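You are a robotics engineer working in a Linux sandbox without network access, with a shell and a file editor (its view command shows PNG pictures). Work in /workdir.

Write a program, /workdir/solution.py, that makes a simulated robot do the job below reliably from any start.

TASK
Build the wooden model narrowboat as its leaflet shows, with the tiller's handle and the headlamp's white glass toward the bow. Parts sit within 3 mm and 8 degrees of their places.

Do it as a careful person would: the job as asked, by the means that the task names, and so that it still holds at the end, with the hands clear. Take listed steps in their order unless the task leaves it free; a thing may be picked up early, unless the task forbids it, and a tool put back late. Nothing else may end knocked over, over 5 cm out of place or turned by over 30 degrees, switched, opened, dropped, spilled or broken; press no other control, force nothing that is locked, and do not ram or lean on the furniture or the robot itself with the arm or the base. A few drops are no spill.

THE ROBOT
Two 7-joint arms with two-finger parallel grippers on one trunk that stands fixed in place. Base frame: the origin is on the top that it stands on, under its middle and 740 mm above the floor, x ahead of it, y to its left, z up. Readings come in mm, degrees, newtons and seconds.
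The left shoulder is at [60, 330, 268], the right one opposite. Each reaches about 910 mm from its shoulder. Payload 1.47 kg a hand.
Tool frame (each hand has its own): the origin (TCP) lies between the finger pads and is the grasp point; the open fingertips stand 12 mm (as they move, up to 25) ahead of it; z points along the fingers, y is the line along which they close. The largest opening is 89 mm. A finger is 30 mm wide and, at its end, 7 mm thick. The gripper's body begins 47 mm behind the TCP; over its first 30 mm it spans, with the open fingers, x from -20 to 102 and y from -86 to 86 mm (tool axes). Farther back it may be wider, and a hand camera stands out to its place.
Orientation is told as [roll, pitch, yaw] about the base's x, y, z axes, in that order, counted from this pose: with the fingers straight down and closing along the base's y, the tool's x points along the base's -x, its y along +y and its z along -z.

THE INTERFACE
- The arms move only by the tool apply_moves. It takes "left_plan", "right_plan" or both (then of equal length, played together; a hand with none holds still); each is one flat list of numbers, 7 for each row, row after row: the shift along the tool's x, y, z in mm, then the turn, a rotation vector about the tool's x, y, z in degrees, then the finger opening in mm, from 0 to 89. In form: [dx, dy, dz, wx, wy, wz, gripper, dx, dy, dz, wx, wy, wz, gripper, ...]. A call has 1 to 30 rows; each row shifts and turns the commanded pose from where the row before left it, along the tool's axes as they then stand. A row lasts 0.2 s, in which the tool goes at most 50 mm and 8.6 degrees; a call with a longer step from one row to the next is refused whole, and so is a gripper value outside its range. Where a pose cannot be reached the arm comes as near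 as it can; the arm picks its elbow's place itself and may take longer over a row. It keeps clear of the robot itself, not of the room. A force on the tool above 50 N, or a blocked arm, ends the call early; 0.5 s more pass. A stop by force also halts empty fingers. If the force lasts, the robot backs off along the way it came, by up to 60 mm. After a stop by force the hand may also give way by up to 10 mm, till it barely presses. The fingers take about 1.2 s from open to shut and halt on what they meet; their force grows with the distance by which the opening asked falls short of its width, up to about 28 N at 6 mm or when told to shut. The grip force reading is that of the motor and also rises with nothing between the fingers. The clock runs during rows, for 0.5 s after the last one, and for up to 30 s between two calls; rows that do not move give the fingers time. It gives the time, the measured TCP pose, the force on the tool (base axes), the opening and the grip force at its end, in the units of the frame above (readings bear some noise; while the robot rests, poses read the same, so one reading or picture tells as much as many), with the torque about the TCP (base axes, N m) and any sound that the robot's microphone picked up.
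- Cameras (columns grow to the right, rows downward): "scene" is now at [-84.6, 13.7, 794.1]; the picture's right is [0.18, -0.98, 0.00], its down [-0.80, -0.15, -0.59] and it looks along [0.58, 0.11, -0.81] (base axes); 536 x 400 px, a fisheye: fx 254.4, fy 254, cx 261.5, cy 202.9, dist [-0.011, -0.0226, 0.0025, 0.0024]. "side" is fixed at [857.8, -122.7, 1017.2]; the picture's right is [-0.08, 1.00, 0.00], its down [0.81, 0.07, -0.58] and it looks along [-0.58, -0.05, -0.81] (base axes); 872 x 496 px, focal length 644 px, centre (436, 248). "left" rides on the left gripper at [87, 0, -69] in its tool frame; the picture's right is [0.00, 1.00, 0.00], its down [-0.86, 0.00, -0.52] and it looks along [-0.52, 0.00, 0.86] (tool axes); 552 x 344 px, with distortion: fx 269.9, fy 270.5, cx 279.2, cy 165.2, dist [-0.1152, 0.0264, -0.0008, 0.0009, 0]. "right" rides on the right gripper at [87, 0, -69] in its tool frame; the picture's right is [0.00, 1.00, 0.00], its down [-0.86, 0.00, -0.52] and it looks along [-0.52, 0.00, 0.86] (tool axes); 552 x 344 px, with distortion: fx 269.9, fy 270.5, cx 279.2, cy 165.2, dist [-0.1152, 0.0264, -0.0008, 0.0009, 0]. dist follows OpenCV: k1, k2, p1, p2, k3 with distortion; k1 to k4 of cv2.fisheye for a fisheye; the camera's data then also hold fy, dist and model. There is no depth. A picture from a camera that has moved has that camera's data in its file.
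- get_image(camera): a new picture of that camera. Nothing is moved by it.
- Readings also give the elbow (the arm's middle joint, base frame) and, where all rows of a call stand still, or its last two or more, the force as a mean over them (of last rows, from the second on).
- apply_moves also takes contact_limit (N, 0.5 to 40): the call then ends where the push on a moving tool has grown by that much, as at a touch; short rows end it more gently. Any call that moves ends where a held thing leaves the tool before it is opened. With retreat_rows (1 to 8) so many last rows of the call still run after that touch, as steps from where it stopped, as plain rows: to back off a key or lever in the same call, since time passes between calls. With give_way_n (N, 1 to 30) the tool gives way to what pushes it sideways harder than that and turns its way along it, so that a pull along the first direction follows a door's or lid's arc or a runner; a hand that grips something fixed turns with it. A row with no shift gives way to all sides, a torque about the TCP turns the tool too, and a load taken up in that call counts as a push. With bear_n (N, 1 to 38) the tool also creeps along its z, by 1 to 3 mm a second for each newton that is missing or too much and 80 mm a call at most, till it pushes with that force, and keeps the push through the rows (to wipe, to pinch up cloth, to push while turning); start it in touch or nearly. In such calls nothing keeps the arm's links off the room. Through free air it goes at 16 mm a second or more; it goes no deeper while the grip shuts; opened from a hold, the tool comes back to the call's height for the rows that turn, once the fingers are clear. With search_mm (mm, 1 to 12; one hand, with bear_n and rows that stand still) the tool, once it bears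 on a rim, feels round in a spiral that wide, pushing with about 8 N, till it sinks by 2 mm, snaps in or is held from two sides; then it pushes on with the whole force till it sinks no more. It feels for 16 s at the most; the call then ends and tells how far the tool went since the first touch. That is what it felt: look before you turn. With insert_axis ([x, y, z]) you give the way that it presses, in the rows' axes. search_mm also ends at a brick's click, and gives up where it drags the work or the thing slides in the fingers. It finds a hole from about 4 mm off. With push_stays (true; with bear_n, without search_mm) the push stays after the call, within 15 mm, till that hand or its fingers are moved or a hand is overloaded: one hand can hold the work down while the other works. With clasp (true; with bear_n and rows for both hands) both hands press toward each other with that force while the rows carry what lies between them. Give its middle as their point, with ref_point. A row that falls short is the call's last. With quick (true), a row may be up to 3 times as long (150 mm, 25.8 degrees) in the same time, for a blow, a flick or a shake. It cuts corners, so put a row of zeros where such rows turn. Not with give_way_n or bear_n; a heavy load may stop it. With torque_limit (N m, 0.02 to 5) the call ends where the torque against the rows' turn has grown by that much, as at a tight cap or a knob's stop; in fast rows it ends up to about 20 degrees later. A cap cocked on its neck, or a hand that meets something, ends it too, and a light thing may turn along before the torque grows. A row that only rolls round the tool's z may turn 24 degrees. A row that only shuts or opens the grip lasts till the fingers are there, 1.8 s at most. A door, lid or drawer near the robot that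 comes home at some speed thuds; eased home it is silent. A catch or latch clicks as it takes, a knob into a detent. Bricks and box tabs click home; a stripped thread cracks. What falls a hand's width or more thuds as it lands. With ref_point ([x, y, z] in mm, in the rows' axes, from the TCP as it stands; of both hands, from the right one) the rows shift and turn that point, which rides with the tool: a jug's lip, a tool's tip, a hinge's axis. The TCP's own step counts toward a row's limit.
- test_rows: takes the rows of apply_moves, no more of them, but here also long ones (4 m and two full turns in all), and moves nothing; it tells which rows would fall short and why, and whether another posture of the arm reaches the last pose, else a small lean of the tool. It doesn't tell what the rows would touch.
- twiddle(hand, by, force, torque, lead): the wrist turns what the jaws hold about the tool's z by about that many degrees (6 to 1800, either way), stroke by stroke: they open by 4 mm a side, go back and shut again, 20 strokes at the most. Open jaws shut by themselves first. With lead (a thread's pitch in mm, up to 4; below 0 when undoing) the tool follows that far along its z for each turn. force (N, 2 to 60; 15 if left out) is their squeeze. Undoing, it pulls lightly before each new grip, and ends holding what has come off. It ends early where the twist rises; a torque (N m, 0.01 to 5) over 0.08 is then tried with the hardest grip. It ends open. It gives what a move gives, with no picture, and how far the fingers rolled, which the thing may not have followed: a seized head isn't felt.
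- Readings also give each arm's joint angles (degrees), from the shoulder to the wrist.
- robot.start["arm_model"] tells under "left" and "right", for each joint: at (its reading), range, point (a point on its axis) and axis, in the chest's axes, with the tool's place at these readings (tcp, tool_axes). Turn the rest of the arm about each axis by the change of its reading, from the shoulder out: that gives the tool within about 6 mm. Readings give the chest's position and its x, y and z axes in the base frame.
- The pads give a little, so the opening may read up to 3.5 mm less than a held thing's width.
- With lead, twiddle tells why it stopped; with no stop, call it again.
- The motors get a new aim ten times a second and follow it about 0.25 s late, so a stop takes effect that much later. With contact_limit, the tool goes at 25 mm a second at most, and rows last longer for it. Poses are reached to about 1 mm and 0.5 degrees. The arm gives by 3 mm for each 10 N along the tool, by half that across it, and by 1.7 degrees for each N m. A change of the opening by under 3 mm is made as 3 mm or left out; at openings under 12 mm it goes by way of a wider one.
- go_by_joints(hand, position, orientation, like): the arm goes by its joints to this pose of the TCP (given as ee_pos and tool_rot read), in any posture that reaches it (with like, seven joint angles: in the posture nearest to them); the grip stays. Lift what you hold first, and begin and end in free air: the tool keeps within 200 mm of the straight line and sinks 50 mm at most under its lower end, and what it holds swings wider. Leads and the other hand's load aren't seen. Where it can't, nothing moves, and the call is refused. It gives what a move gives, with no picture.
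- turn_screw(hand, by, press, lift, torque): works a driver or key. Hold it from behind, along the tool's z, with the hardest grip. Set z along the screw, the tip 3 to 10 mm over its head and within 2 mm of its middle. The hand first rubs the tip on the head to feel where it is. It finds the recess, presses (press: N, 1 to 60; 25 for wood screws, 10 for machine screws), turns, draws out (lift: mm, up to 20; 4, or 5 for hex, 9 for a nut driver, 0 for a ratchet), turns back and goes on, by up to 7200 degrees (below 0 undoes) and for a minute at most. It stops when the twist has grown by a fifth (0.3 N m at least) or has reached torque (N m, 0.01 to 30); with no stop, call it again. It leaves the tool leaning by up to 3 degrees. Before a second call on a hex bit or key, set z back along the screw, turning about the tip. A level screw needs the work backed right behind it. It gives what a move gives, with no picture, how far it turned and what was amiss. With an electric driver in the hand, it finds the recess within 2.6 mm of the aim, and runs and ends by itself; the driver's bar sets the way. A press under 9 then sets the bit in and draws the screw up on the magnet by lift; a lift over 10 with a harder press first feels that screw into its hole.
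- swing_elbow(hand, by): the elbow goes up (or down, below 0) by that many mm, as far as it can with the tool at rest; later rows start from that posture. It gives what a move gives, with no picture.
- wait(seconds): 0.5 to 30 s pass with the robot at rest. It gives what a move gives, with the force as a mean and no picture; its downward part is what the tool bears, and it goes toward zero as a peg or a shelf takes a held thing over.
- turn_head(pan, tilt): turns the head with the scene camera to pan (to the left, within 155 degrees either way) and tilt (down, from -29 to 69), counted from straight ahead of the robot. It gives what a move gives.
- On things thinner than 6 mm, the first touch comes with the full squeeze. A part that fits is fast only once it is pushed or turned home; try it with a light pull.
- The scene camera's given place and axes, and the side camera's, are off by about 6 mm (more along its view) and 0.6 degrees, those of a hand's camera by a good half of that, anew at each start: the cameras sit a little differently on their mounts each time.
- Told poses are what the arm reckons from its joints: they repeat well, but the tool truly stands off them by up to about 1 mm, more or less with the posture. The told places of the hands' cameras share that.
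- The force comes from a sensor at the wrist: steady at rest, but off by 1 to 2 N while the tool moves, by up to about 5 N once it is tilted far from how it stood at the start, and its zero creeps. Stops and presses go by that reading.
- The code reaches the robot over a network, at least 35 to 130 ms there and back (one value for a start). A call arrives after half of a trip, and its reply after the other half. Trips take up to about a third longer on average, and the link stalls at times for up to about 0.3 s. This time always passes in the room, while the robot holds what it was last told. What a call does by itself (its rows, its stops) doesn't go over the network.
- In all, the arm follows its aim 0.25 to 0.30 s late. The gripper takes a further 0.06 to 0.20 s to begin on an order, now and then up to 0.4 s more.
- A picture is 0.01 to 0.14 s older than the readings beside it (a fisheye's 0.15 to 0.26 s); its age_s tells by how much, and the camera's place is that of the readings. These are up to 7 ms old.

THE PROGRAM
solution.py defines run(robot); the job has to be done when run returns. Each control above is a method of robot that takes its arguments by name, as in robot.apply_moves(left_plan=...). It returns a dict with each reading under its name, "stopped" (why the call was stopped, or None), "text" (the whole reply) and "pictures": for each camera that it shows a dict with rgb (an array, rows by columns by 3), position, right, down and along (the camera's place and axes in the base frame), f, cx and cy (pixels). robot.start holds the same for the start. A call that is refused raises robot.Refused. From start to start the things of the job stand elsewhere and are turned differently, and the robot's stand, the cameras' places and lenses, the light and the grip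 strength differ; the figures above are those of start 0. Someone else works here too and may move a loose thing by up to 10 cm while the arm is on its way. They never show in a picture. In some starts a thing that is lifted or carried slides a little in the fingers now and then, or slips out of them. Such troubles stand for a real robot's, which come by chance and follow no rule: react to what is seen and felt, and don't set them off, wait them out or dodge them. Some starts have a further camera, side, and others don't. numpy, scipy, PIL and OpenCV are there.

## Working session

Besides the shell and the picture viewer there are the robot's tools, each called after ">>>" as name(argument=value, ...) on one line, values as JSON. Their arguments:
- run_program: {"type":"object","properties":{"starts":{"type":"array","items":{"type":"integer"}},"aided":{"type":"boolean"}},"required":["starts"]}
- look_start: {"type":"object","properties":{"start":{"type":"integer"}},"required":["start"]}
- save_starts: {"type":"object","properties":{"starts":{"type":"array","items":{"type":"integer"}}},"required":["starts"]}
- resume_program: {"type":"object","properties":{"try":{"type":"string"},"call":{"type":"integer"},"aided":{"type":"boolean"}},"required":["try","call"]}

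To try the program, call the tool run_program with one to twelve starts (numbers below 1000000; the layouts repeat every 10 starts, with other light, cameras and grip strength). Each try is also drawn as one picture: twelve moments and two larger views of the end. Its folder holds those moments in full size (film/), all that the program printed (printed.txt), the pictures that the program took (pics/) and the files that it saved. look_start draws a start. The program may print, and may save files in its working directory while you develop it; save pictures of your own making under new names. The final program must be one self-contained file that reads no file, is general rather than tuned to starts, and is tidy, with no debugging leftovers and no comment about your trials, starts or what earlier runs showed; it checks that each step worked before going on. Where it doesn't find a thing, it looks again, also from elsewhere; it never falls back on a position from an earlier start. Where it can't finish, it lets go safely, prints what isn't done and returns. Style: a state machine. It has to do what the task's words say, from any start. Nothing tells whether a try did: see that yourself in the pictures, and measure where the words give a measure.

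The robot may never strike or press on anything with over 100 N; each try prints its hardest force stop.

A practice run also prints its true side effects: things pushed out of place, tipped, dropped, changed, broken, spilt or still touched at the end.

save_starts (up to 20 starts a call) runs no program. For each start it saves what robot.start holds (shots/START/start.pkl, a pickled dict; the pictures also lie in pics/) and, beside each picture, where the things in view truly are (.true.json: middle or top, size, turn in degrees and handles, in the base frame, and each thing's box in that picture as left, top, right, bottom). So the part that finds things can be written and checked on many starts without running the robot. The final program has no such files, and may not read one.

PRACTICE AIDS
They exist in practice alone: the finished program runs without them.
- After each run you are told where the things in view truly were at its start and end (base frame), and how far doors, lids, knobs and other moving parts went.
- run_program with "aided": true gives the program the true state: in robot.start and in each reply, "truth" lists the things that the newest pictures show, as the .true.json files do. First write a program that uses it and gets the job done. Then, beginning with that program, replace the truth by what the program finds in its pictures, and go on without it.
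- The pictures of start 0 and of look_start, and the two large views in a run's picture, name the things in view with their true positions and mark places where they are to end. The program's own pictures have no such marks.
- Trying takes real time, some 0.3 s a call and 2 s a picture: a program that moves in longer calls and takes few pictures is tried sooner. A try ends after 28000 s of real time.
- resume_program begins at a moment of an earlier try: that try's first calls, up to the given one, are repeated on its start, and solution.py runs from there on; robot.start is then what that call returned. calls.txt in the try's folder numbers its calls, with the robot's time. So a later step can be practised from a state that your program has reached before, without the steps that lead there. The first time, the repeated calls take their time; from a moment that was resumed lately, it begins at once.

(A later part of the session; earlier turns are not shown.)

```bash
cd /workdir && cat src/h_job.py; cat dev/hook.py dev/s1.py
```

```text
# ---------------------------------------------------------------- the job

ATTEMPTS = 10  # times that a part is gone for
INSERTIONS = 3  # tries for each time that it is taken
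SEARCHES = 5  # of the whole table, for a part that is needed and missing
EARLY_SURVEYS = 4  # by one arm or the other, before work begins with a later part still missing
MISHAPS = 50  # setbacks in all
REVIEWS = 3


class State(enum.Enum):
    (START, SURVEY, TAKE_STOCK, CHOOSE, SEARCH, PLAN, APPROACH, GRASP, CARRY, ALIGN, INSERT, SET_DOWN, RELEASE, CHECK,
     RECOVER, REVIEW, FINISH, DONE) = range(18)


def same_spin(kind, pose, like):
    """The pose, with a round part's turn about its own axis taken from another pose."""
    if kind.folds != ROUND:
        return pose
    return frame(pose[:3, 3], (swing(like[:3, 2], pose[:3, 2]) @ like)[:3, :3])


def squared(held, pinch):
    """A part's pose in the tool frame once the pads have shut on it."""
    middle, axis = np.add(pinch.least, pinch.most) / 2, held[:3, :3] @ pinch.axis
    return nudge(held, np.r_[-Y * carry(held, middle), rotvec_of(swing(axis, Y * np.sign(axis[1])))], middle)


def fit_held(kind, view, held):
    """A held part's pose in the tool frame, and whether it has slid from `held`."""
    shape, believed, axes = kind.shape, view.tool @ held, view.tool[:3, :3]
    belief = stiffness((1.5, 1, 1.5), (0.5, 0.8, 0.5), axes) + depth_belief(view, carry(believed, shape.centre), 0.08)
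    pose = refine(shape, believed, [view], belief, (), (3, 2, 1.5, 1.5)).pose
    merit = merit_of(shape, pose, [view], ())
    LOG("held", merit, carry(inverse(view.tool) @ pose, shape.centre) - carry(held, shape.centre), rotvec_of(inverse(view.tool) @ pose @ inverse(held)))
    SHOW("held", view, [(shape, pose)])
    return same_spin(kind, inverse(view.tool) @ pose, held), False


class Job:
    """The state machine. Each state is a method that returns the next state."""

    def __init__(self, robot):
        self.robot, self.bench = robot, Bench(robot)
        self.step = self.thing = self.course = None
        self.taken = self.held = None  # the held part's pose in the tool frame: since it last slid, and as last seen
        self.leads = []  # places at which to look for what is lost
        self.boat_lost = False
        self.views, self.barred = [], []
        self.attempts = collections.Counter()
        self.surveys = self.searches = self.insertions = self.returns = self.mishaps = self.reviews = 0

    @property
    def kind(self):
        return STEPS[self.step][0]

    @property
    def arm(self):
        return self.bench.active

    def run(self, state=State.START):
        while state is not State.DONE:
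            state = self.advance(state)

    def advance(self, state):
        try:
            return getattr(self, state.name.lower())()
        except (Trouble, self.robot.Refused) as trouble:
            print(f"Setback in {state.name}: {trouble}")
            LOG("TROUBLE", trouble)
            self.mishaps += 1
            if self.mishaps > MISHAPS:
                return State.FINISH
            return State.SURVEY if state in (State.START, State.SURVEY) else State.RECOVER

    def move(self, goal, pace=25.0, **options):
        stopped = self.arm.slide(goal, pace, **options)
        if stopped:
            raise Trouble(f"a move of the {self.arm.hand} hand ended early: {stopped}")

    # -- finding

    def start(self):
        for arm in self.bench.arms:
            x, y, z = arm.pose[:3, 3]
            arm.slide(frame((min(x, 360), y, max(z, 330)), arm.pose[:3, :3]))
        return State.SURVEY

    def survey(self):
        """The arms look the table over in turn, till each has measured its camera against the hull."""
        bench, arm = self.bench, self.bench.arms[self.surveys % 2]
        if len(bench.calibrated) == 2:
            return State.TAKE_STOCK
        if self.surveys >= 8:
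            return State.FINISH
        self.surveys += 1
        self.views = self.views[-8:] + bench.survey(arm, (self.surveys - 1) // 2)
        bench.find_fixtures([HULL], self.views)
        if HULL in bench.fixtures and arm not in bench.calibrated:
            bench.calibrate(arm)
            LOG("calibrated", arm.hand, bench.cameras[arm].offset, bench.hull.pose)
        return State.SURVEY

    def take_stock(self):
        self.bench.take_stock(self.views)
        LOG("stock", len(self.bench.things()), "missing", self.bench.missing())
        return State.CHOOSE

    def open_steps(self):
        """The steps that are left and whose seat is there."""
        seated = self.bench.seated
        return [step for step, (_, _, level) in enumerate(STEPS)
                if step not in seated and self.attempts[step] < ATTEMPTS
                and all(earlier in seated for earlier in range(step) if STEPS[earlier][2] < level)]

    def choose(self):
        if not self.open_steps():
            return State.REVIEW
        self.step = self.open_steps()[0]
        things = [thing for thing in self.bench.loose if thing.kind is self.kind]
        if self.boat_lost or self.bench.missing():
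            needed = self.boat_lost or not things
            if self.leads or (self.searches < SEARCHES if needed else self.surveys < EARLY_SURVEYS):
                return State.SEARCH
        if self.boat_lost:
            return State.FINISH
        if not things:
            self.attempts[self.step], self.searches = ATTEMPTS, 0
            return State.CHOOSE
        self.searches = 0
        self.thing = self.thing if self.thing in things else things[0]
        if self.accept():
            return State.CHOOSE
        self.attempts[self.step] += 1
        return State.PLAN

    def search(self):
        """Looks for what is lost: first where it was last known, then all over."""
        bench = self.bench
        if self.leads:
            views = list(bench.circle(self.leads.pop() * [1, 1, 0], 300, 2))
        else:
            views = [view for arm in (self.arm, self.arm.mate) for view in bench.survey(arm, self.surveys // 2)]
            self.searches, self.surveys = self.searches + 1, self.surveys + 2
            if self.searches == 3:
                bench.loose = []
        self.boat_lost = self.boat_lost and not bench.find_boat(views)
        bench.take_stock(views)
        LOG("stock", [thing for thing in bench.loose if thing.kind is self.kind], "missing", bench.missing())
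        return State.CHOOSE

    def drop_record(self):
        self.bench.loose = [thing for thing in self.bench.loose if thing is not self.thing]

    def forget(self):
        """Takes the part as lost, near where it was last known."""
        self.drop_record()
        self.leads = self.leads[:self.boat_lost] + [self.thing.centre]

    def note(self, pose):
        """Takes the part as lying loose in that pose."""
        self.drop_record()
        self.thing = Thing(self.kind, pose)
        self.bench.loose.append(self.thing)

    def accept(self):
        """Takes the step as done if its part is in its seat."""
        if not self.bench.in_seat(self.step, self.thing.pose):
            return False
        self.drop_record()
        self.bench.seated.add(self.step)
        self.bench.place_boat(self.bench.hull.pose)
        self.thing, self.barred = None, []
        return True

    # -- taking

    def plan(self):
        self.course = Planner(self.bench, self.thing, self.bench.seat(self.step), self.barred).plan()
        if self.course is None:
            self.barred = []
            raise Trouble(f"there is no way to take the {self.kind.name}")
        LOG("plan", self.thing, self.course.arm.hand, self.course.cost, "seat" if self.course.inserted else "detour", self.course.hold.pinch.width, angle_between(self.course.tool(self.course.take)[:3, 2], -Z), angle_between(self.course.tool(self.course.leave)[:3, 2], -Z))
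        return State.APPROACH

    def approach(self):
        take, arm = self.course.take, self.course.arm
        self.bench.use(arm)
        arm.set_grip(take.opening)
        if arm.travel(frame(take.way * STAND_OFF) @ self.course.tool(take), take.posture, self.bench.obstacles()):
            return State.GRASP
        self.barred.append((arm, self.course.tool(take)))
        return State.CHOOSE

    def sight(self, pose):
        """Takes a picture and returns the loose part's pose near the given one, or None if it is not there."""
        kind, screens, first = self.kind, solids_of(self.bench.things(self.thing)), not self.views
        self.views.append(self.bench.snap(self.arm))
        belief = stiffness((4, 4, 0.6), (1.5, 1.5, 6) if kind.small else (0.4, 0.4, 3))
        reaches, fits = (12, 7, 4.5, 3, 2, 1.5, 1.5)[kind.small if first else 3:], []
        for spin, handicap in [(np.eye(4), 0)] + [(spin, 0.08) for spin in kind.lookalikes if first]:
            fit = refine(kind.shape, self.course.take.pose @ spin, self.views, belief, screens, reaches,
                         start=pose @ spin)
            fits.append((merit_of(kind.shape, fit.pose, self.views[-1:], screens) - handicap, fit.pose))
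        merit, fitted = max(fits, key=lambda pair: pair[0])
        LOG("sight", *[pair[0] for pair in fits], carry(fitted, kind.shape.centre), difference(kind, fitted, pose))
        SHOW("sight", self.views[-1], [(kind.shape, fitted)], screens)
        return same_spin(kind, fitted, pose) if merit > (0.45 if first else 0.15) else None

    def grasp(self):
        arm, take, hold, kind = self.arm, self.course.take, self.course.hold, self.kind
        self.views = []
        pose = self.sight(take.pose)
        if pose is None:
            self.forget()
            return State.CHOOSE
        apart, askew = difference(kind, pose, take.pose)
        if apart > 6 or askew > 12:
            self.note(pose)
            return State.CHOOSE
        tool = frame(carry(pose, hold.tool[:3, 3]), (rested(kind, pose) @ hold.tool)[:3, :3])
        self.move(frame(take.way * 35) @ tool, 5, contact_limit=8)
        if arm.slide(tool, 5, contact_limit=5):
            LOG("touched", gap_between(arm.pose, tool))
            if gap_between(arm.pose, tool)[0] > 3.5:
                self.barred.append((arm, tool))
                raise Trouble(f"the fingers met something at the {kind.name}")
            arm.slide(frame(take.way) @ arm.pose)
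        last = self.sight(pose)
        if last is None or difference(kind, last, pose)[0] > 3.5:
            self.barred.append((arm, tool))
            raise Trouble(f"the {kind.name} is not seen between the fingers")
        arm.set_grip(0)
        LOG("shut", arm.opening, hold.pinch.width, arm.reading("contact_force"))
        if not (arm.opening > 4 if hold.pinch.rough else -3.5 < arm.opening - hold.pinch.width < 2.5):
            self.barred.append((arm, tool))
            raise Trouble(f"the fingers did not shut squarely on the {kind.name}")
        held = inverse(self.views[-1].tool) @ last
        self.taken = self.held = held if hold.pinch.rough else squared(held, hold.pinch)
        self.drop_record()
        self.insertions = self.returns = 0
        arm.load = carry(self.held, kind.shape.edge[::4])
        self.move(raised(arm.aim, LIFT), 10)
        return State.CARRY

    # -- placing

    @property
    def destination(self):
        """Where the held part goes; after a setback, that is where it came from."""
        return self.course.take if self.returns else self.course.leave

    def carry(self):
        tool = self.course.tool(self.destination)
        if not self.arm.travel(raised(tool, LIFT), self.destination.posture, self.bench.obstacles()):
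            self.barred.append((self.arm, tool))
            raise Trouble(f"there is no way to carry the {self.kind.name}")
        return State.ALIGN if self.course.inserted and not self.returns else State.SET_DOWN

    def watch(self):
        """Takes a picture and fits how the part sits in the fingers."""
        view = self.bench.snap(self.arm)
        if self.arm.opening < 4:
            raise Trouble(f"the {self.kind.name} is no longer in the fingers")
        self.held, slid = fit_held(self.kind, view, self.taken)
        self.taken = self.held if slid else self.taken
        view.fingers += moved(self.kind.shape.solids, view.tool @ self.held)
        self.views.append(view)

    def track_boat(self):
        if not self.bench.track_boat(self.views, STEPS[self.step][2]):
            self.boat_lost, self.leads = True, [self.bench.hull.centre]
            raise Trouble("the boat is not where it was")

    def home(self, height=0.0):
        """The tool's pose with the held part so high over its seat; till it is low, it shuns its neighbour."""
        part, shun = self.arm.pose @ self.held, 3.0 if height >= HOVER else 0.2
        seat = self.bench.seat(self.step) @ frame(X * shun * AWAY_FROM_NEIGHBOUR.get(self.kind, 0))
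        seat = min(seat @ QUARTERS, key=lambda seat: gap_between(seat, part)[1])
        return raised(same_spin(self.kind, seat, part) @ inverse(self.held), height)

    def offset(self):
        """Where the held part is from its seat, in the seat's axes."""
        return (inverse(self.bench.seat(self.step)) @ self.arm.pose @ self.held)[:3, 3]

    def align(self):
        self.views, above = [], self.arm.aim
        for side in () if self.kind.small else (-1, 1):
            asides = (raised(above, 5) @ frame(Y * side * distance) for distance in (65, 45))
            aside = next((pose for pose in asides if self.arm.can_slide(pose, self.bench.obstacles())), None)
            if aside is not None:
                self.move(aside)
                self.watch()
        if not self.views:
            self.watch()
        self.track_boat()
        self.move(self.home(LIFT))
        self.move(self.home(HOVER), 5, contact_limit=8)
        self.watch()
        self.track_boat()
        return State.INSERT

    def insert(self):
        arm = self.arm
        self.insertions += 1
        self.move(self.home(11), 2)
        arm.settle(self.home(11))
        free = arm.force
        LOG("after settle", self.offset(), gap_between(self.home(), arm.pose)[1])
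        arm.slide(self.home(-4), 1.5, contact_limit=9)
        LOG("descended", self.offset(), arm.force - free)
        for searched in (False, True):
            if 0.5 < self.offset()[2] < 7.3:
                arm.slide(raised(arm.aim, -self.offset()[2] - 6), 1.5, contact_limit=14)
                LOG("pushed", self.offset(), arm.force - free)
            if self.offset()[2] > 3 and not searched:
                down = (arm.pose[:3, :3].T @ -Z).tolist()
                arm.play([[0, 0, 0, 0, 0, 0, arm.grip]] * 3, bear_n=10, search_mm=3.5, insert_axis=down)
                LOG("searched", self.offset(), arm.force - free)
                arm.relax(free)
            else:
                break
        if self.offset()[2] < 2.2:
            arm.relax(free)
            return State.RELEASE
        self.move(raised(arm.pose, HOVER - self.offset()[2]), 4)
        self.move(self.home(LIFT), 8)
        if self.insertions >= INSERTIONS:
            raise Trouble(f"the {self.kind.name} does not go in")
        return State.ALIGN

    def set_down(self):
        self.views = []
        self.watch()
        centre, target, part = self.kind.shape.centre, self.destination.pose, self.arm.pose @ self.held
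        part = nudge(part, np.r_[0, 0, 0, rotvec_of(swing(part[:3, :3] @ target[2, :3], Z))], centre)
        tool = frame(carry(target, centre) - carry(part, centre)) @ part @ inverse(self.held)
        if not self.arm.slide(raised(tool, HOVER), 5, contact_limit=6):
            self.arm.slide(raised(tool, -5), 2, contact_limit=3.5)
        return State.RELEASE

    def let_go(self):
        self.arm.set_grip(self.arm.opening + 2 * SLACK)
        self.note(self.arm.pose @ self.held)
        self.held, self.arm.load = None, ()

    def release(self):
        self.let_go()
        self.move(frame(self.destination.way * STAND_OFF) @ self.arm.aim, 8)
        return State.CHECK

    def check(self):
        """Looks at the part that was let go; at one that should be in its seat and seems not to be, from all round."""
        bench, due = self.bench, self.bench.in_seat(self.step, self.thing.pose, 3)
        pose = bench.examine(self.thing, [bench.snap(self.arm)], STEPS[self.step][2] if due else None)
        if due and (pose is None or not bench.in_seat(self.step, pose)):
            pose = bench.examine(self.thing, list(bench.circle(self.thing.centre, 200, 3)), STEPS[self.step][2])
        if pose is None:
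            self.forget()
        else:
            self.note(pose)
            LOG("check", carry(inverse(bench.seat(self.step)), pose[:3, 3]), difference(self.kind, pose, bench.seat(self.step)))
        return State.CHOOSE

    # -- setbacks and the end

    def recover(self):
        """Gets the hand free and empty after a setback: a held part goes back to where it was taken."""
        arm = self.arm
        if self.held is not None:
            arm.rest(1.5)
            if arm.opening > 4 and self.returns < 2:
                self.returns += 1
                self.arm.slide(raised(arm.pose, max(0, self.clear_height() - arm.pose[2, 3])), 8)
                return State.CARRY
        self.free_hand()
        if self.thing:
            self.forget()
        return State.CHOOSE

    def clear_height(self):
        """How high the tool is when lifted over the nearer end of the plan."""
        tools = [self.course.tool(stop) for stop in (self.course.take, self.course.leave)]
        return min(tools, key=lambda tool: gap_between(tool, self.arm.pose)[0])[2, 3] + LIFT

    def free_hand(self):
        """Lowers what the hand holds onto whatever is under it, opens, and draws back from anything near."""
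        arm = self.arm
        if self.held is not None:
            if arm.opening > 4:
                arm.slide(raised(arm.pose, -carry(arm.pose, arm.load)[:, 2].min() - 3), 5, contact_limit=4)
            self.let_go()
        elif arm.grip == 0:
            arm.set_grip(max(self.course.take.opening, arm.opening + 2 * SLACK))
        if (arm.margins(arm.joints, self.bench.obstacles(), arm.outline)[0, 1:] < (15, 50)).any():
            arm.slide(frame(unit(Z - 2 * arm.pose[:3, 2]) * STAND_OFF) @ arm.pose, 10)

    def review(self):
        """A last look along the boat: a fitting that is no longer in its seat is sought and put back."""
        bench = self.bench
        self.reviews += 1
        if self.reviews > REVIEWS or not bench.seated:
            return State.FINISH
        for step, thing in bench.astray():
            print(f"The {thing.kind.name} is not in its seat.")
            bench.seated.remove(step)
            self.leads = [thing.centre]
        bench.place_boat(bench.hull.pose)
        return State.CHOOSE if self.open_steps() else State.FINISH

    def finish(self):
        for tidy in self.free_hand, lambda: self.bench.park(self.arm):
            with contextlib.suppress(Trouble, self.robot.Refused):
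                tidy()
        undone = [kind.name for step, (kind, _, _) in enumerate(STEPS) if step not in self.bench.seated]
        print("Not done: " + ", ".join(undone) if undone else "The narrowboat is built.")
        return State.DONE


def run(robot):
    Job(robot).run()

import pickle,time,traceback,os,types
_T0=time.time(); _N=[0,0]; _J=[None]
def _f(x):
    if isinstance(x,np.ndarray) and x.shape==(4,4): return f"<{' '.join(f'{v:.2f}' for v in x[:3,3])} | {' '.join(f'{v:.2f}' for v in rotvec_of(x))}>"
    if isinstance(x,np.ndarray): return '['+' '.join(f'{v:.2f}' for v in x.ravel())+']'
    if isinstance(x,(float,np.floating)): return f'{x:.2f}'
    if isinstance(x,(list,tuple)): return '('+' '.join(map(_f,x))+')'
    if isinstance(x,Thing): return f'{x.kind.name}@{_f(x.centre.round(1))}t{angle_between(x.pose[:3,2],Z):.0f}m{x.merit:.2f}'
    if isinstance(x,Kind): return x.name
    return str(x)
def LOG(*a):
    with open('log.txt','a') as f: print(f'{time.time()-_T0:5.0f} c{_N[0]}',*map(_f,a),file=f)
def SHOW(tag,v,items,screens=()):
    s=3; im=cv2.resize(np.clip(v.colours,0,255).astype('u1')[:,:,::-1],None,fx=s,fy=s,interpolation=cv2.INTER_CUBIC)
    for k,(sh,T) in enumerate(items):
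        scr=list(screens)+[q for s2,T2 in items[:k] for q in moved(s2.solids,T2)]
        for u in outline(v,sh,T,scr,2)[1]: cv2.circle(im,tuple((((u+.5)*s-.5)*8).astype(int)),7,((0,255,0),(255,0,255),(255,255,0))[k%3],-1,cv2.LINE_AA,3)
    _N[1]+=1; cv2.imwrite(f'o{_N[1]:03d}_{tag}.jpg',im[::-1,::-1]); LOG('  shown',f'o{_N[1]:03d}')
def _truth(T,j):
    for t in T:
        if j.kind.name in t['name'] and j.held is not None:
            P=j.arm.pose@j.held; d=np.array(t['centre'])-carry(P,j.kind.shape.centre)
            if np.linalg.norm(d)<60: LOG('  true-held',d,'tool',d@j.arm.pose[:3,:3],'tilt',t['tilt'],angle_between(P[:3,2],Z),'yaw',t['yaw'],yaw_of(P))
class _Spy:
    def __init__(s,r): s.r=r; s.start=r.start; s.Refused=r.Refused
    def __getattr__(s,n):
        f=getattr(s.r,n)
        def g(**k):
            _N[0]+=1
            try: r=f(**k)
            except s.Refused as e: LOG('  REFUSED',n,str(e)[:300],k.get('hand'),np.array(k.get('like',0)),*[a.joints for a in _J[0].bench.arms]); raise
            if n=='get_image' and r.get('truth') and _J[0] and _J[0].step is not None: _truth(r['truth'],_J[0])
            if r.get('stopped'): LOG('  stopped',n,r['stopped'])
            if 'search_mm' in k or 'bear_n' in k or 'heard' in r['text'] or 'sound' in r['text'].lower(): LOG('  text',' / '.join(l for l in r['text'].splitlines() if not l.startswith(('left_','right_','chest','head','time')))[:600])
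            return r
        return g
_KINDS={k.name:k for k in PARTS+FIXTURES}
class _P(pickle.Pickler):
    def persistent_id(s,o):
        if isinstance(o,_Spy): return ('robot',)
        if isinstance(o,Kind): return ('kind',o.name)
        if isinstance(o,State): return ('state',o.name)
        if isinstance(o,type) and o.__module__==Kind.__module__: return ('class',o.__name__)
def _load(path,robot):
    class U(pickle.Unpickler):
        def persistent_load(s,p): return robot if p[0]=='robot' else _KINDS[p[1]] if p[0]=='kind' else State[p[1]] if p[0]=='state' else globals()[p[1]]
    return U(open(path,'rb')).load()
RESUME=None
def _mark(job,state):
    LOG('==',state.name, job.kind.name if job.step is not None else '', 't=%.0f'%job.bench.active.readings['time'])
    if state.name in ('CHOOSE','ALIGN','INSERT'):
        v=job.views; job.views=[]; r=job.bench.active.readings; r.pop('pictures',None)
        _P(open(f'ck{_N[0]}.pkl','wb')).dump((job,state,_N[0])); job.views=v
_step0=Job.advance
def _step(self,state):
    _J[0]=self; _mark(self,state)
    if STOP(self,state): return State.DONE
    try: return _step0(self,state)
    except Exception: LOG(traceback.format_exc()); print(traceback.format_exc()[-700:]); return State.DONE
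Job.advance=_step
def STOP(job,state): return False
def run(robot):
    robot=_Spy(robot)
    if RESUME:
        job,state,_N[0]=_load(RESUME,robot); job.run(state)
    else: Job(robot).run()
def STOP(job,state): return time.time()-_T0>2400
```

```bash
cd /workdir && cat src/d_body.py src/e_motion.py
```

```text
# ---------------------------------------------------------------- the robot's body

HANDS = ("left", "right")
WIDEST = 89.0
PAD_HALF_WIDTH, PAD_LENGTH = 15.0, 38.0
CAMERA_PLACE, CAMERA_AXIS = np.array([87.0, 0, -69]), unit([-0.52, 0, 0.855])


def tip_reach(opening):
    """How far the fingertips stand ahead of the TCP: they swing on 55 mm links."""
    return np.sqrt(55.0 ** 2 - (opening / 2 - 9.0) ** 2) - 30.0


def slab(xs, ys, z):
    return [(xs[0], ys[0], z), (xs[1], ys[0], z), (xs[1], ys[1], z), (xs[0], ys[1], z)]


@functools.cache
def finger_solids(opening):
    gap, tip, flare, solids = opening / 2, tip_reach(opening), min(52, 57 - 0.17 * opening), []
    for side in (-1, 1):
        def out(a, b):
            return side * (gap + a), side * (gap + b)

        solids += [box((-15, 15), out(0, 7), (tip - 42, tip), BLACK),
                   box((-9, 9), out(0, 13.5), (tip - 42, tip - 10), BLACK),
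                   Solid(slab((-16, 16), out(0, 17), tip - 39), slab((-16, 16), out(-8, 26), tip - 72), BLACK),
                   Solid(slab((-8, 8), out(5, 20), tip - 46), slab((-8, 8), out(5, flare), tip - 66), BLACK),
                   box((-8, 8), out(5, flare), (tip - 92, tip - 66), BLACK)]
    return solids


PALM_SOLIDS = [Solid(slab((-22, 22), (-53, 53), -47), slab((-38, 38), (-50, 50), -150), WHITE),
               box((70, 106), (-15, 15), (-100, -58), BLACK), box((38, 85), (-7, 7), (-125, -85), BLACK)]


def surface_points(solids, step):
    """Points on the faces of four-cornered solids, about `step` apart."""
    points = []
    for solid in solids:
        low, high = solid.low, solid.high
        spans = np.linalg.norm([low[1] - low[0], low[3] - low[0], high[0] - low[0]], axis=1)
        shares = np.stack(np.meshgrid(*[np.linspace(0, 1, int(s / step) + 2) for s in spans]), -1).reshape(-1, 3)
        u, v, w = np.hsplit(shares[((shares == 0) | (shares == 1)).any(1)], 3)
        a, b = (ring[0] + u * (ring[1] - ring[0]) + v * (ring[3] - ring[0]) for ring in (low, high))
        points.append(a + w * (b - a))
    return np.vstack(points)


@functools.cache
def hand_points(opening, step=5.0):
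    """Points on the fingers' blades and on the rest of the hand, in the tool frame."""
    solids = finger_solids(opening)
    blades = [s for i, s in enumerate(solids) if i % 5 < 2]
    links = [s for i, s in enumerate(solids) if i % 5 >= 2]
    return surface_points(blades, step), surface_points(links + PALM_SOLIDS, 2.6 * step)


def hand_outline(opening, load=()):
    """A few points that stand for the hand and what it carries, in the tool frame."""
    return np.vstack([*hand_points(round(opening), 14.0), np.reshape(load, (-1, 3))])


def trunk_solids():
    """The arms' columns with their plugs, and the post that carries the head."""
    post = Solid(slab((-18, 18), (-18, 18), 100), slab((-145, -105), (-18, 18), 760), BLACK)
    solids = rod(50, 0, 80, GREY) + [box((-125, 72), (-32, 32), (78, 108), BLACK), post,
                                     box((-170, -40), (-60, 60), (720, 900), BLACK)]
    for y in (-330, 330):
        column = rod(64, 0, 14, WHITE) + rod(47, 14, 270, WHITE) + [box((-110, 0), (-30, 30), (0, 55), WHITE)]
        solids += moved(column, frame((60, y, 0)))
    return solids


TRUNK = trunk_solids()


class Chain:
    """Kinematics of one arm, and balls that fill its links."""

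    UPPER_ARM, FOREARM, WRIST = slice(0, 7), slice(7, 18), slice(18, None)
    RADII = np.array([50.0] * 10 + [42] * 6 + [36] * 2 + [44] * 2 + [42] * 4)
    EASY_RANGES = np.array([(-175, 175), (-75, 105), (-110, 110), (0, 180), (-140, 140), (-50, 175), (-175, 175)])

    def __init__(self, start, hand):
        model, chest = start["arm_model"][hand], np.array(start["chest position"])
        self.zero, self.limits = np.array(model["at"]), np.clip(Chain.EASY_RANGES, *np.hsplit(np.array(model["range"]), 2))
        self.points, self.axes = np.array(model["point"]) + chest, unit(model["axis"])
        self.tool = frame(np.array(model["tcp"]) + chest, np.array(model["tool_axes"]).T)
        self.cross = np.array([np.cross(np.eye(3), axis) for axis in self.axes])
        self.mirror = 1 if hand == "right" else -1
        self.seeds = np.random.default_rng(0).uniform(
            [-120, -60, -40, 50, -120, -40, -175], [120, 50, 40, 170, 120, 120, 175], (24, 7))

    def forward(self, joints):
        """Tool poses, and each joint's point and axis, for rows of joint angles."""
        angles = np.radians(np.atleast_2d(joints) - self.zero)[:, :, None, None]
        turns = np.eye(3) + np.sin(angles) * self.cross + (1 - np.cos(angles)) * (self.cross @ self.cross)
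        count = len(angles)
        rotation, shift = np.tile(np.eye(3), (count, 1, 1)), np.zeros((count, 3))
        points, axes = np.empty((2, count, 7, 3))
        for j in range(7):
            points[:, j], axes[:, j] = rotation @ self.points[j] + shift, rotation @ self.axes[j]
            rotation = rotation @ turns[:, j]
            shift = points[:, j] - rotation @ self.points[j]
        tools = np.tile(np.eye(4), (count, 1, 1))
        tools[:, :3, :3], tools[:, :3, 3] = rotation @ self.tool[:3, :3], rotation @ self.tool[:3, 3] + shift
        return tools, points, axes

    def solve(self, goal, seeds, elbow=None, rounds=30):
        """Postures at `goal` from each seed, and which of them are good; `elbow` draws joint 3."""
        joints = np.array(np.atleast_2d(seeds), float)
        for left in range(rounds, 0, -1):
            tools, points, axes = self.forward(joints)
            turns = Rotation.from_matrix(goal[..., :3, :3] @ tools[:, :3, :3].transpose(0, 2, 1))
            miss = np.c_[(goal[..., :3, 3] - tools[:, :3, 3]) / 200, turns.as_rotvec()]
            rates = np.concatenate([np.cross(axes, tools[:, None, :3, 3] - points) / 200, axes], 2)
            back = rates @ np.linalg.inv(rates.transpose(0, 2, 1) @ rates + 1e-3 * np.eye(6))
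            pull = np.zeros_like(joints)
            if elbow is not None and left > 6:
                pull[:, 2] = np.radians(elbow - joints[:, 2]) * 0.6
            step = pull + (back @ (miss - (pull[:, None] @ rates)[:, 0])[..., None])[..., 0]
            joints += np.degrees(step * np.minimum(1, 0.6 / (abs(step).max(1, keepdims=True) + 1e-9)))
            if elbow is not None:
                joints[:, ::2] = (joints[:, ::2] + 180) % 360 - 180
                joints[:, 3] = np.clip(joints[:, 3], 25, 190)
        return joints, (np.linalg.norm(miss, axis=1) < 4e-3) & (self.slack(joints) > 2.5)

    def slack(self, joints):
        return np.minimum(joints - self.limits[:, 0], self.limits[:, 1] - joints).min(-1)

    def awkwardness(self, joints):
        near_end = np.clip(18 - np.minimum(joints - self.limits[:, 0], self.limits[:, 1] - joints), 0, None)
        return (0.5 * abs(joints[..., 2]) + 0.15 * abs(joints[..., 4]) + 4 * near_end.sum(-1)
                + 1.5 * np.clip(15 - joints[..., 5], 0, 60) + 2 * np.clip(45 - joints[..., 3], 0, None))

    def balls(self, joints):
        """Tool poses and the centres of the balls, for rows of joint angles."""
        tools, p, a = self.forward(joints)
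        shoulder, upper, elbow, wrist = p[:, 1], p[:, 2], p[:, 3], p[:, 4]
        along = unit(np.sign(((wrist - elbow) * a[:, 4]).sum(1))[:, None] * a[:, 4])
        back = [tools[:, :3, 3] - d * tools[:, :3, 2] for d in (160, 200, 240, 262)]
        a = a * self.mirror
        centres = [shoulder + (upper - shoulder) * t for t in (0, 0.25, 0.5, 0.75, 1)]
        centres += [shoulder + a[:, 1] * 72, shoulder + a[:, 1] * 65 + (upper - shoulder) * 0.3]
        centres += [elbow + a[:, 3] * d for d in (-60, 0, 55)] + [wrist - along * 305 - a[:, 3] * 55]
        centres += [wrist - along * d for d in (290, 240, 190, 140, 50)]
        centres += [wrist - along * d - a[:, 5] * e for d, e in ((110, 45), (55, 72))]
        centres += [wrist - a[:, 5] * d for d in (0, 72)] + back
        return tools, np.stack(centres, 1)


# ---------------------------------------------------------------- motion

FAR = 60.0  # clearances beyond this are not told apart
CRUISE = 62.0  # the height that clears a loose part wherever it lies
LONGEST_LEG = np.array([50, 50, 60, 60, 90, 70, 200])  # for each joint, in one move by the joints
GIVE = np.array([0.15, 0.15, 0.3])  # how far a newton pushes the tool along its axes
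PARK_JOINTS = np.array([-168.0, 12, 0, 40, 0, 128, 0])  # leans an idle arm back, away from the table


class Trouble(Exception):
    """A step did not work out."""


def clearance(solids, points, limit=FAR, table=0.0):
    """Each point's distance from the table and the solids, up to `limit`."""
    spots = points.reshape(-1, 3)
    least = np.minimum(spots[:, 2] - table, limit)
    low, high = spots.min(0) - limit, spots.max(0) + limit
    for solid in solids:
        if (solid.most > low).all() and (solid.least < high).all():
            near = np.flatnonzero(((spots > solid.least - limit) & (spots < solid.most + limit)).all(1))
            from_ball = np.linalg.norm(spots[near] - solid.centre, axis=1) - solid.radius
            least[near] = np.minimum(least[near], np.maximum(solid.clearance(spots[near]), from_ball))
    return least.reshape(points.shape[:-1])


def ball_gaps(a, radii_a, b, radii_b):
    """For each row, the least gap between balls a and balls b."""
    squares = (a * a).sum(-1)[:, :, None] + (b * b).sum(-1)[:, None] - 2 * a @ b.transpose(0, 2, 1)
    return (np.sqrt(np.maximum(squares, 0)) - np.reshape(radii_a, (-1, 1)) - radii_b).min((1, 2))


def tool_pose(position, roll_pitch_yaw):
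    return frame(position, Rotation.from_euler("xyz", roll_pitch_yaw, degrees=True).as_matrix() @ FINGERS_DOWN)


def raised(pose, height):
    return frame(Z * height) @ pose


def between(a, b, share):
    return frame(a[:3, 3] + share * (b[:3, 3] - a[:3, 3]),
                 (a @ turn(share * rotvec_of(inverse(a) @ b)))[:3, :3])


class Arm:
    """One arm: its readings, its straight moves, and its planned moves through the room."""

    def __init__(self, robot, hand, readings):
        self.robot, self.hand, self.readings = robot, hand, readings
        self.chain = Chain(robot.start, hand)
        self.mate = None
        self.side = 1 if hand == "left" else -1
        self.park_pose = self.chain.forward(PARK_JOINTS)[0][0]
        self.column = np.array([(*self.chain.points[0, :2], height) for height in range(10, 211, 50)])
        self.taken_as_parked = False
        self.aim = self.pose
        self.grip = WIDEST
        self.load = ()
        self.random = np.random.default_rng(1)

    def reading(self, name):
        return np.array(self.readings[f"{self.hand}_{name}"], float)

    @property
    def pose(self):
        return tool_pose(self.reading("ee_pos"), self.reading("tool_rot"))

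    @property
    def joints(self):
        return self.reading("joint angles")

    @property
    def opening(self):
        return float(self.reading("opening"))

    @property
    def force(self):
        return self.reading("contact_force")

    @property
    def outline(self):
        return hand_outline(self.opening, self.load)

    def bulk(self):
        """Balls that fill the arm and its hand as they stand."""
        tools, centres = self.chain.balls(PARK_JOINTS if self.taken_as_parked else self.joints)
        hand = carry(tools[0], [(0, 45, -65), (0, -45, -65), (0, 35, -10), (0, -35, -10), (0, 0, -115), (85, 0, -80)])
        return np.vstack([centres[0], hand, self.column]), np.r_[Chain.RADII, 45, 45, 36, 36, 55, 30, [50] * 5]

    # -- what is possible

    def link_room(self, joints, solids, outline):
        """For rows of joint angles, the links' room from the things, and the arm's room from the robot."""
        tools, balls = self.chain.balls(joints)
        hand = outline @ tools[:, :3, :3].transpose(0, 2, 1) + tools[:, None, :3, 3]
        radii, upper, fore, wrist = Chain.RADII, Chain.UPPER_ARM, Chain.FOREARM, Chain.WRIST
        outer = slice(fore.start, None)
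        mate, mate_radii = self.mate.bulk()
        gaps = [(clearance(solids + TRUNK, balls[:, outer], FAR + 50) - radii[outer]).min(1),
                clearance(TRUNK, hand, table=-np.inf).min(1),
                ball_gaps(balls, radii, mate[None], mate_radii) - 26,
                ball_gaps(hand, 0, mate[None], mate_radii) - 22,
                ball_gaps(balls[:, wrist], radii[wrist], balls[:, upper], radii[upper]) - 23,
                ball_gaps(hand, 0, balls[:, :wrist.start], radii[:wrist.start]) - 22,
                ball_gaps(balls[:, wrist], radii[wrist], self.column[None], 50) - 18,
                ball_gaps(hand, 0, self.column[None], 50) - 24]
        return np.min(gaps, axis=0)

    def margins(self, joints, solids, outline):
        """For rows of joint angles: the links' room, the room round the hand and its load, and their height."""
        tools = self.chain.forward(joints)[0]
        points = outline @ tools[:, :3, :3].transpose(0, 2, 1) + tools[:, None, :3, 3]
        return np.c_[self.link_room(joints, solids, outline), clearance(solids, points).min(1), points[..., 2].min(1)]

    def strains(self, tools):
        """A quick guess of how awkward each of some tool poses is."""
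        x, y = (tools[:, :2, 3] - self.column[0, :2]).T
        seeds = np.tile([0.0, 0, 0, 110, 0, 70, 0], (len(tools), 1))
        seeds[:, 0] = self.chain.mirror * np.degrees(np.arctan2(y, x))
        joints, good = self.chain.solve(tools, seeds, np.zeros(len(tools)), 18)
        room = self.link_room(joints, [], hand_outline(40))
        return self.chain.awkwardness(joints) + 100 * ~good + 2 * np.clip(15 - room, 0, 60)

    def postures(self, poses, solids, opening=None):
        """Good postures at the first of some poses from which the others are reached too, best first."""
        near, outline = self.joints, self.outline if opening is None else hand_outline(opening)
        seeds = np.vstack([near, self.chain.seeds])
        for elbows in (np.zeros(len(seeds)), np.resize([50.0, -50.0, 25.0, -25.0], len(seeds))):
            first, good = self.chain.solve(poses[0], seeds, elbows)
            first = first[good]
            first = first[np.unique(np.round(first / 6), axis=0, return_index=True)[1]]
            joints, cost = first, 0.05 * abs(first - near).sum(1)
            for pose in poses:
                if not len(first):
                    break
                joints, good = self.chain.solve(pose, joints, rounds=6)
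                room = self.link_room(joints, solids, outline)
                good &= room > 5
                cost = cost + (self.chain.awkwardness(joints) + 4 * np.clip(22 - room, 0, None)) / len(poses)
                first, joints, cost = first[good], joints[good], cost[good]
            if len(first):
                return sorted(zip(cost, first), key=lambda pair: pair[0])
        return []

    def can_slide(self, goal, solids):
        """Whether the straight way to a pose is within reach and clear."""
        poses = np.array([between(self.pose, goal, share) for share in (0.33, 0.66, 1)])
        joints, good = self.chain.solve(poses, np.tile(self.joints, (3, 1)), rounds=8)
        need = np.minimum((4, 12, 12), self.margins(self.joints, solids, self.outline) - 1)
        return good.all() and (self.margins(joints, solids, self.outline) > need).all()

    # -- moves

    def _call(self, control, **arguments):
        reply = control(**arguments)
        self.readings.update(reply)
        return reply["stopped"]

    def rows_to(self, goal, pace):
        shift, rotvec = goal[:3, 3] - self.aim[:3, 3], rotvec_of(inverse(self.aim) @ goal)
        count = int(min(30, max(np.linalg.norm(shift) / pace, np.linalg.norm(rotvec) / 6) + 1))
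        return [[*(between(self.aim, goal, k / count)[:3, :3].T @ shift / count), *(rotvec / count), self.grip]
                for k in range(count)]

    def play(self, rows, **options):
        plan = [float(number) for row in rows for number in row]
        return self._call(self.robot.apply_moves, **{f"{self.hand}_plan": plan}, **options)

    def slide(self, goal, pace=25.0, **options):
        """Goes straight to a pose. Returns why it stopped short, or None."""
        stopped = self.play(self.rows_to(goal, pace), **options)
        miss, twist = gap_between(goal, self.pose)
        self.aim = self.pose if stopped or miss > 2 or twist > 2 else goal
        return stopped or ("fell short" if miss > 7 or twist > 4 else None)

    def settle(self, goal):
        """Works off most of what is left between the measured pose and `goal`."""
        miss, twist = gap_between(goal, self.pose, (0, 0, 25))
        if miss > 0.5 or twist > 0.4:
            self.aim = between(goal, self.pose, 0.7)
            self.slide(goal)

    def relax(self, free):
        """Takes back a push that is left over; `free` is what the force reads with no push."""
        axes, push = self.pose[:3, :3], self.force - free
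        self.aim = frame(-axes @ (push @ axes * GIVE)) @ self.pose
        if np.linalg.norm(push) > 3:
            self.slide(self.pose)

    def rest(self, seconds=0.5):
        self._call(self.robot.wait, seconds=seconds)

        self.grip = float(np.clip(opening, 0, WIDEST))
        self.play([[0, 0, 0, 0, 0, 0, self.grip]])

    def _leg(self, goal, posture):
        angles = Rotation.from_matrix(goal[:3, :3] @ FINGERS_DOWN).as_euler("xyz", degrees=True)
        stopped = self._call(self.robot.go_by_joints, hand=self.hand, position=goal[:3, 3].tolist(),
                             orientation=angles.tolist(), like=posture.tolist())
        self.aim = self.pose if stopped else goal
        if stopped:
            raise Trouble(f"the {self.hand} arm was stopped on its way: {stopped}")

    def travel(self, goal, posture, solids):
        """Goes by the joints to `goal`, in about that posture. Returns whether there was a way."""
        posture = self.chain.solve(goal, posture, rounds=8)[0][0]
        for wariness in (0, 12):
            route = Router(self, self.joints, posture, solids, self.outline, wariness).route()
            if route is None:
                LOG("no route", self.hand, self.joints, posture, self.margins(np.array([self.joints, posture]), solids, self.outline))
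                return False
            with contextlib.suppress(self.robot.Refused):
                for end in route:
                    count = int((abs(end - self.joints) / LONGEST_LEG).max() * (1 + wariness / 12)) + 1
                    for step in np.linspace(self.joints, end, count + 1)[1:]:
                        self._leg(goal if np.allclose(step, posture) else self.chain.forward(step)[0][0], step)
                return gap_between(goal, self.pose)[0] < 5
        return False

    def go(self, goal, solids):
        """Goes to a pose in the free, in any good posture."""
        return any(self.travel(goal, posture, solids) for _, posture in self.postures([goal], solids)[:3])


class Router:
    """Finds postures that lead an arm clear of everything to a goal, by growing a tree of ways from each end."""

    SWEEP = np.array([1, 1, 0.7, 0.8, 0.5, 0.5, 0.3])  # how much each joint moves the hand
    SPREAD = np.array([25, 20, 15, 20, 30, 20, 40])

    def __init__(self, arm, start, goal, solids, outline, wariness=0):
        self.arm, self.ends = arm, np.array([start, goal])
        self.margins = functools.partial(arm.margins, solids=solids, outline=outline)
        self.at_ends = self.margins(self.ends)
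        self.wanted = np.array([14.0 + wariness, 22, CRUISE])

    def advance(self, a, b):
        """The free postures on the straight way from a toward b, and whether they reach it."""
        steps = np.linspace(a, b, int((abs(b - a) * self.SWEEP).sum() / 3) + 2)
        away = abs(steps[:, None] - self.ends).max(2, keepdims=True)
        need = np.minimum((self.at_ends - 1.5 + away * (0.25, 0.4, 0.8)).min(1), self.wanted)
        for first in range(0, len(steps), 12):
            blocked = (self.margins(steps[first:first + 12]) < need[first:first + 12]).any(1)
            if blocked.any():
                return steps[:first + blocked.argmax()], False
        return steps, True

    def free(self, a, b):
        return self.advance(a, b)[1]

    def grow(self, tree, target):
        """Extends a tree toward a posture. Returns the new way, or None, and whether it gets there."""
        way = min(tree, key=lambda way: (abs(way[-1] - target) * self.SWEEP).sum())
        steps, reached = self.advance(way[-1], target)
        if not reached and len(steps) < 4:
            return None, False
        tree.append(way + [steps[-1 if reached else -2]])
        return tree[-1], reached

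    def shortened(self, way):
        kept, at = [], 0
        while at < len(way) - 1:
            at = next(k for k in range(len(way) - 1, at, -1) if k == at + 1 or self.free(way[at], way[k]))
            kept.append(way[at])
        return kept

    def route(self, attempts=1500):
        """The postures to pass through, the goal last; or None."""
        chain, random, (start, goal) = self.arm.chain, self.arm.random, self.ends
        if self.free(start, goal):
            return [goal]
        trees, tools = ([[start]], [[goal]]), chain.forward(self.ends)[0]
        for height in (40, 80, 130, 200):
            for tree, posture, good in zip(trees, *chain.solve(raised(tools, height), self.ends, rounds=10)):
                if good and self.free(tree[-1][-1], posture):
                    tree.append(tree[-1] + [posture])
            if self.free(trees[0][-1][-1], trees[1][-1][-1]):
                return self.shortened(trees[0][-1] + trees[1][-1][::-1])
        for attempt in range(attempts):
            side = attempt % 2
            via = start + (goal - start) * random.random() + random.normal(0, self.SPREAD * min(1 + attempt / 80, 3))
            via = np.clip(via, chain.limits[:, 0] + 8, chain.limits[:, 1] - 8)
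            if chain.forward(via)[0][0, 2, 3] < tools[:, 2, 3].max() + 120 + 2 * attempt:
                way = self.grow(trees[side], via)[0]
                rest, joined = self.grow(trees[1 - side], way[-1]) if way else (None, False)
                if joined:
                    return self.shortened((way + rest[-2::-1])[::1 - 2 * side])
        return None


def camera_pose(target, distance, bearing, elevation):
    """The tool pose from which its camera looks down at `target`, seen just clear of the fingers."""
    tool = turn(Z * bearing) @ tool_pose((0, 0, 0), (0, elevation - 53.0, 0))
    sight = carry(turn(Z * bearing) @ turn(Y * elevation), X)
    return frame(target - distance * sight - carry(tool, CAMERA_PLACE)) @ tool
```

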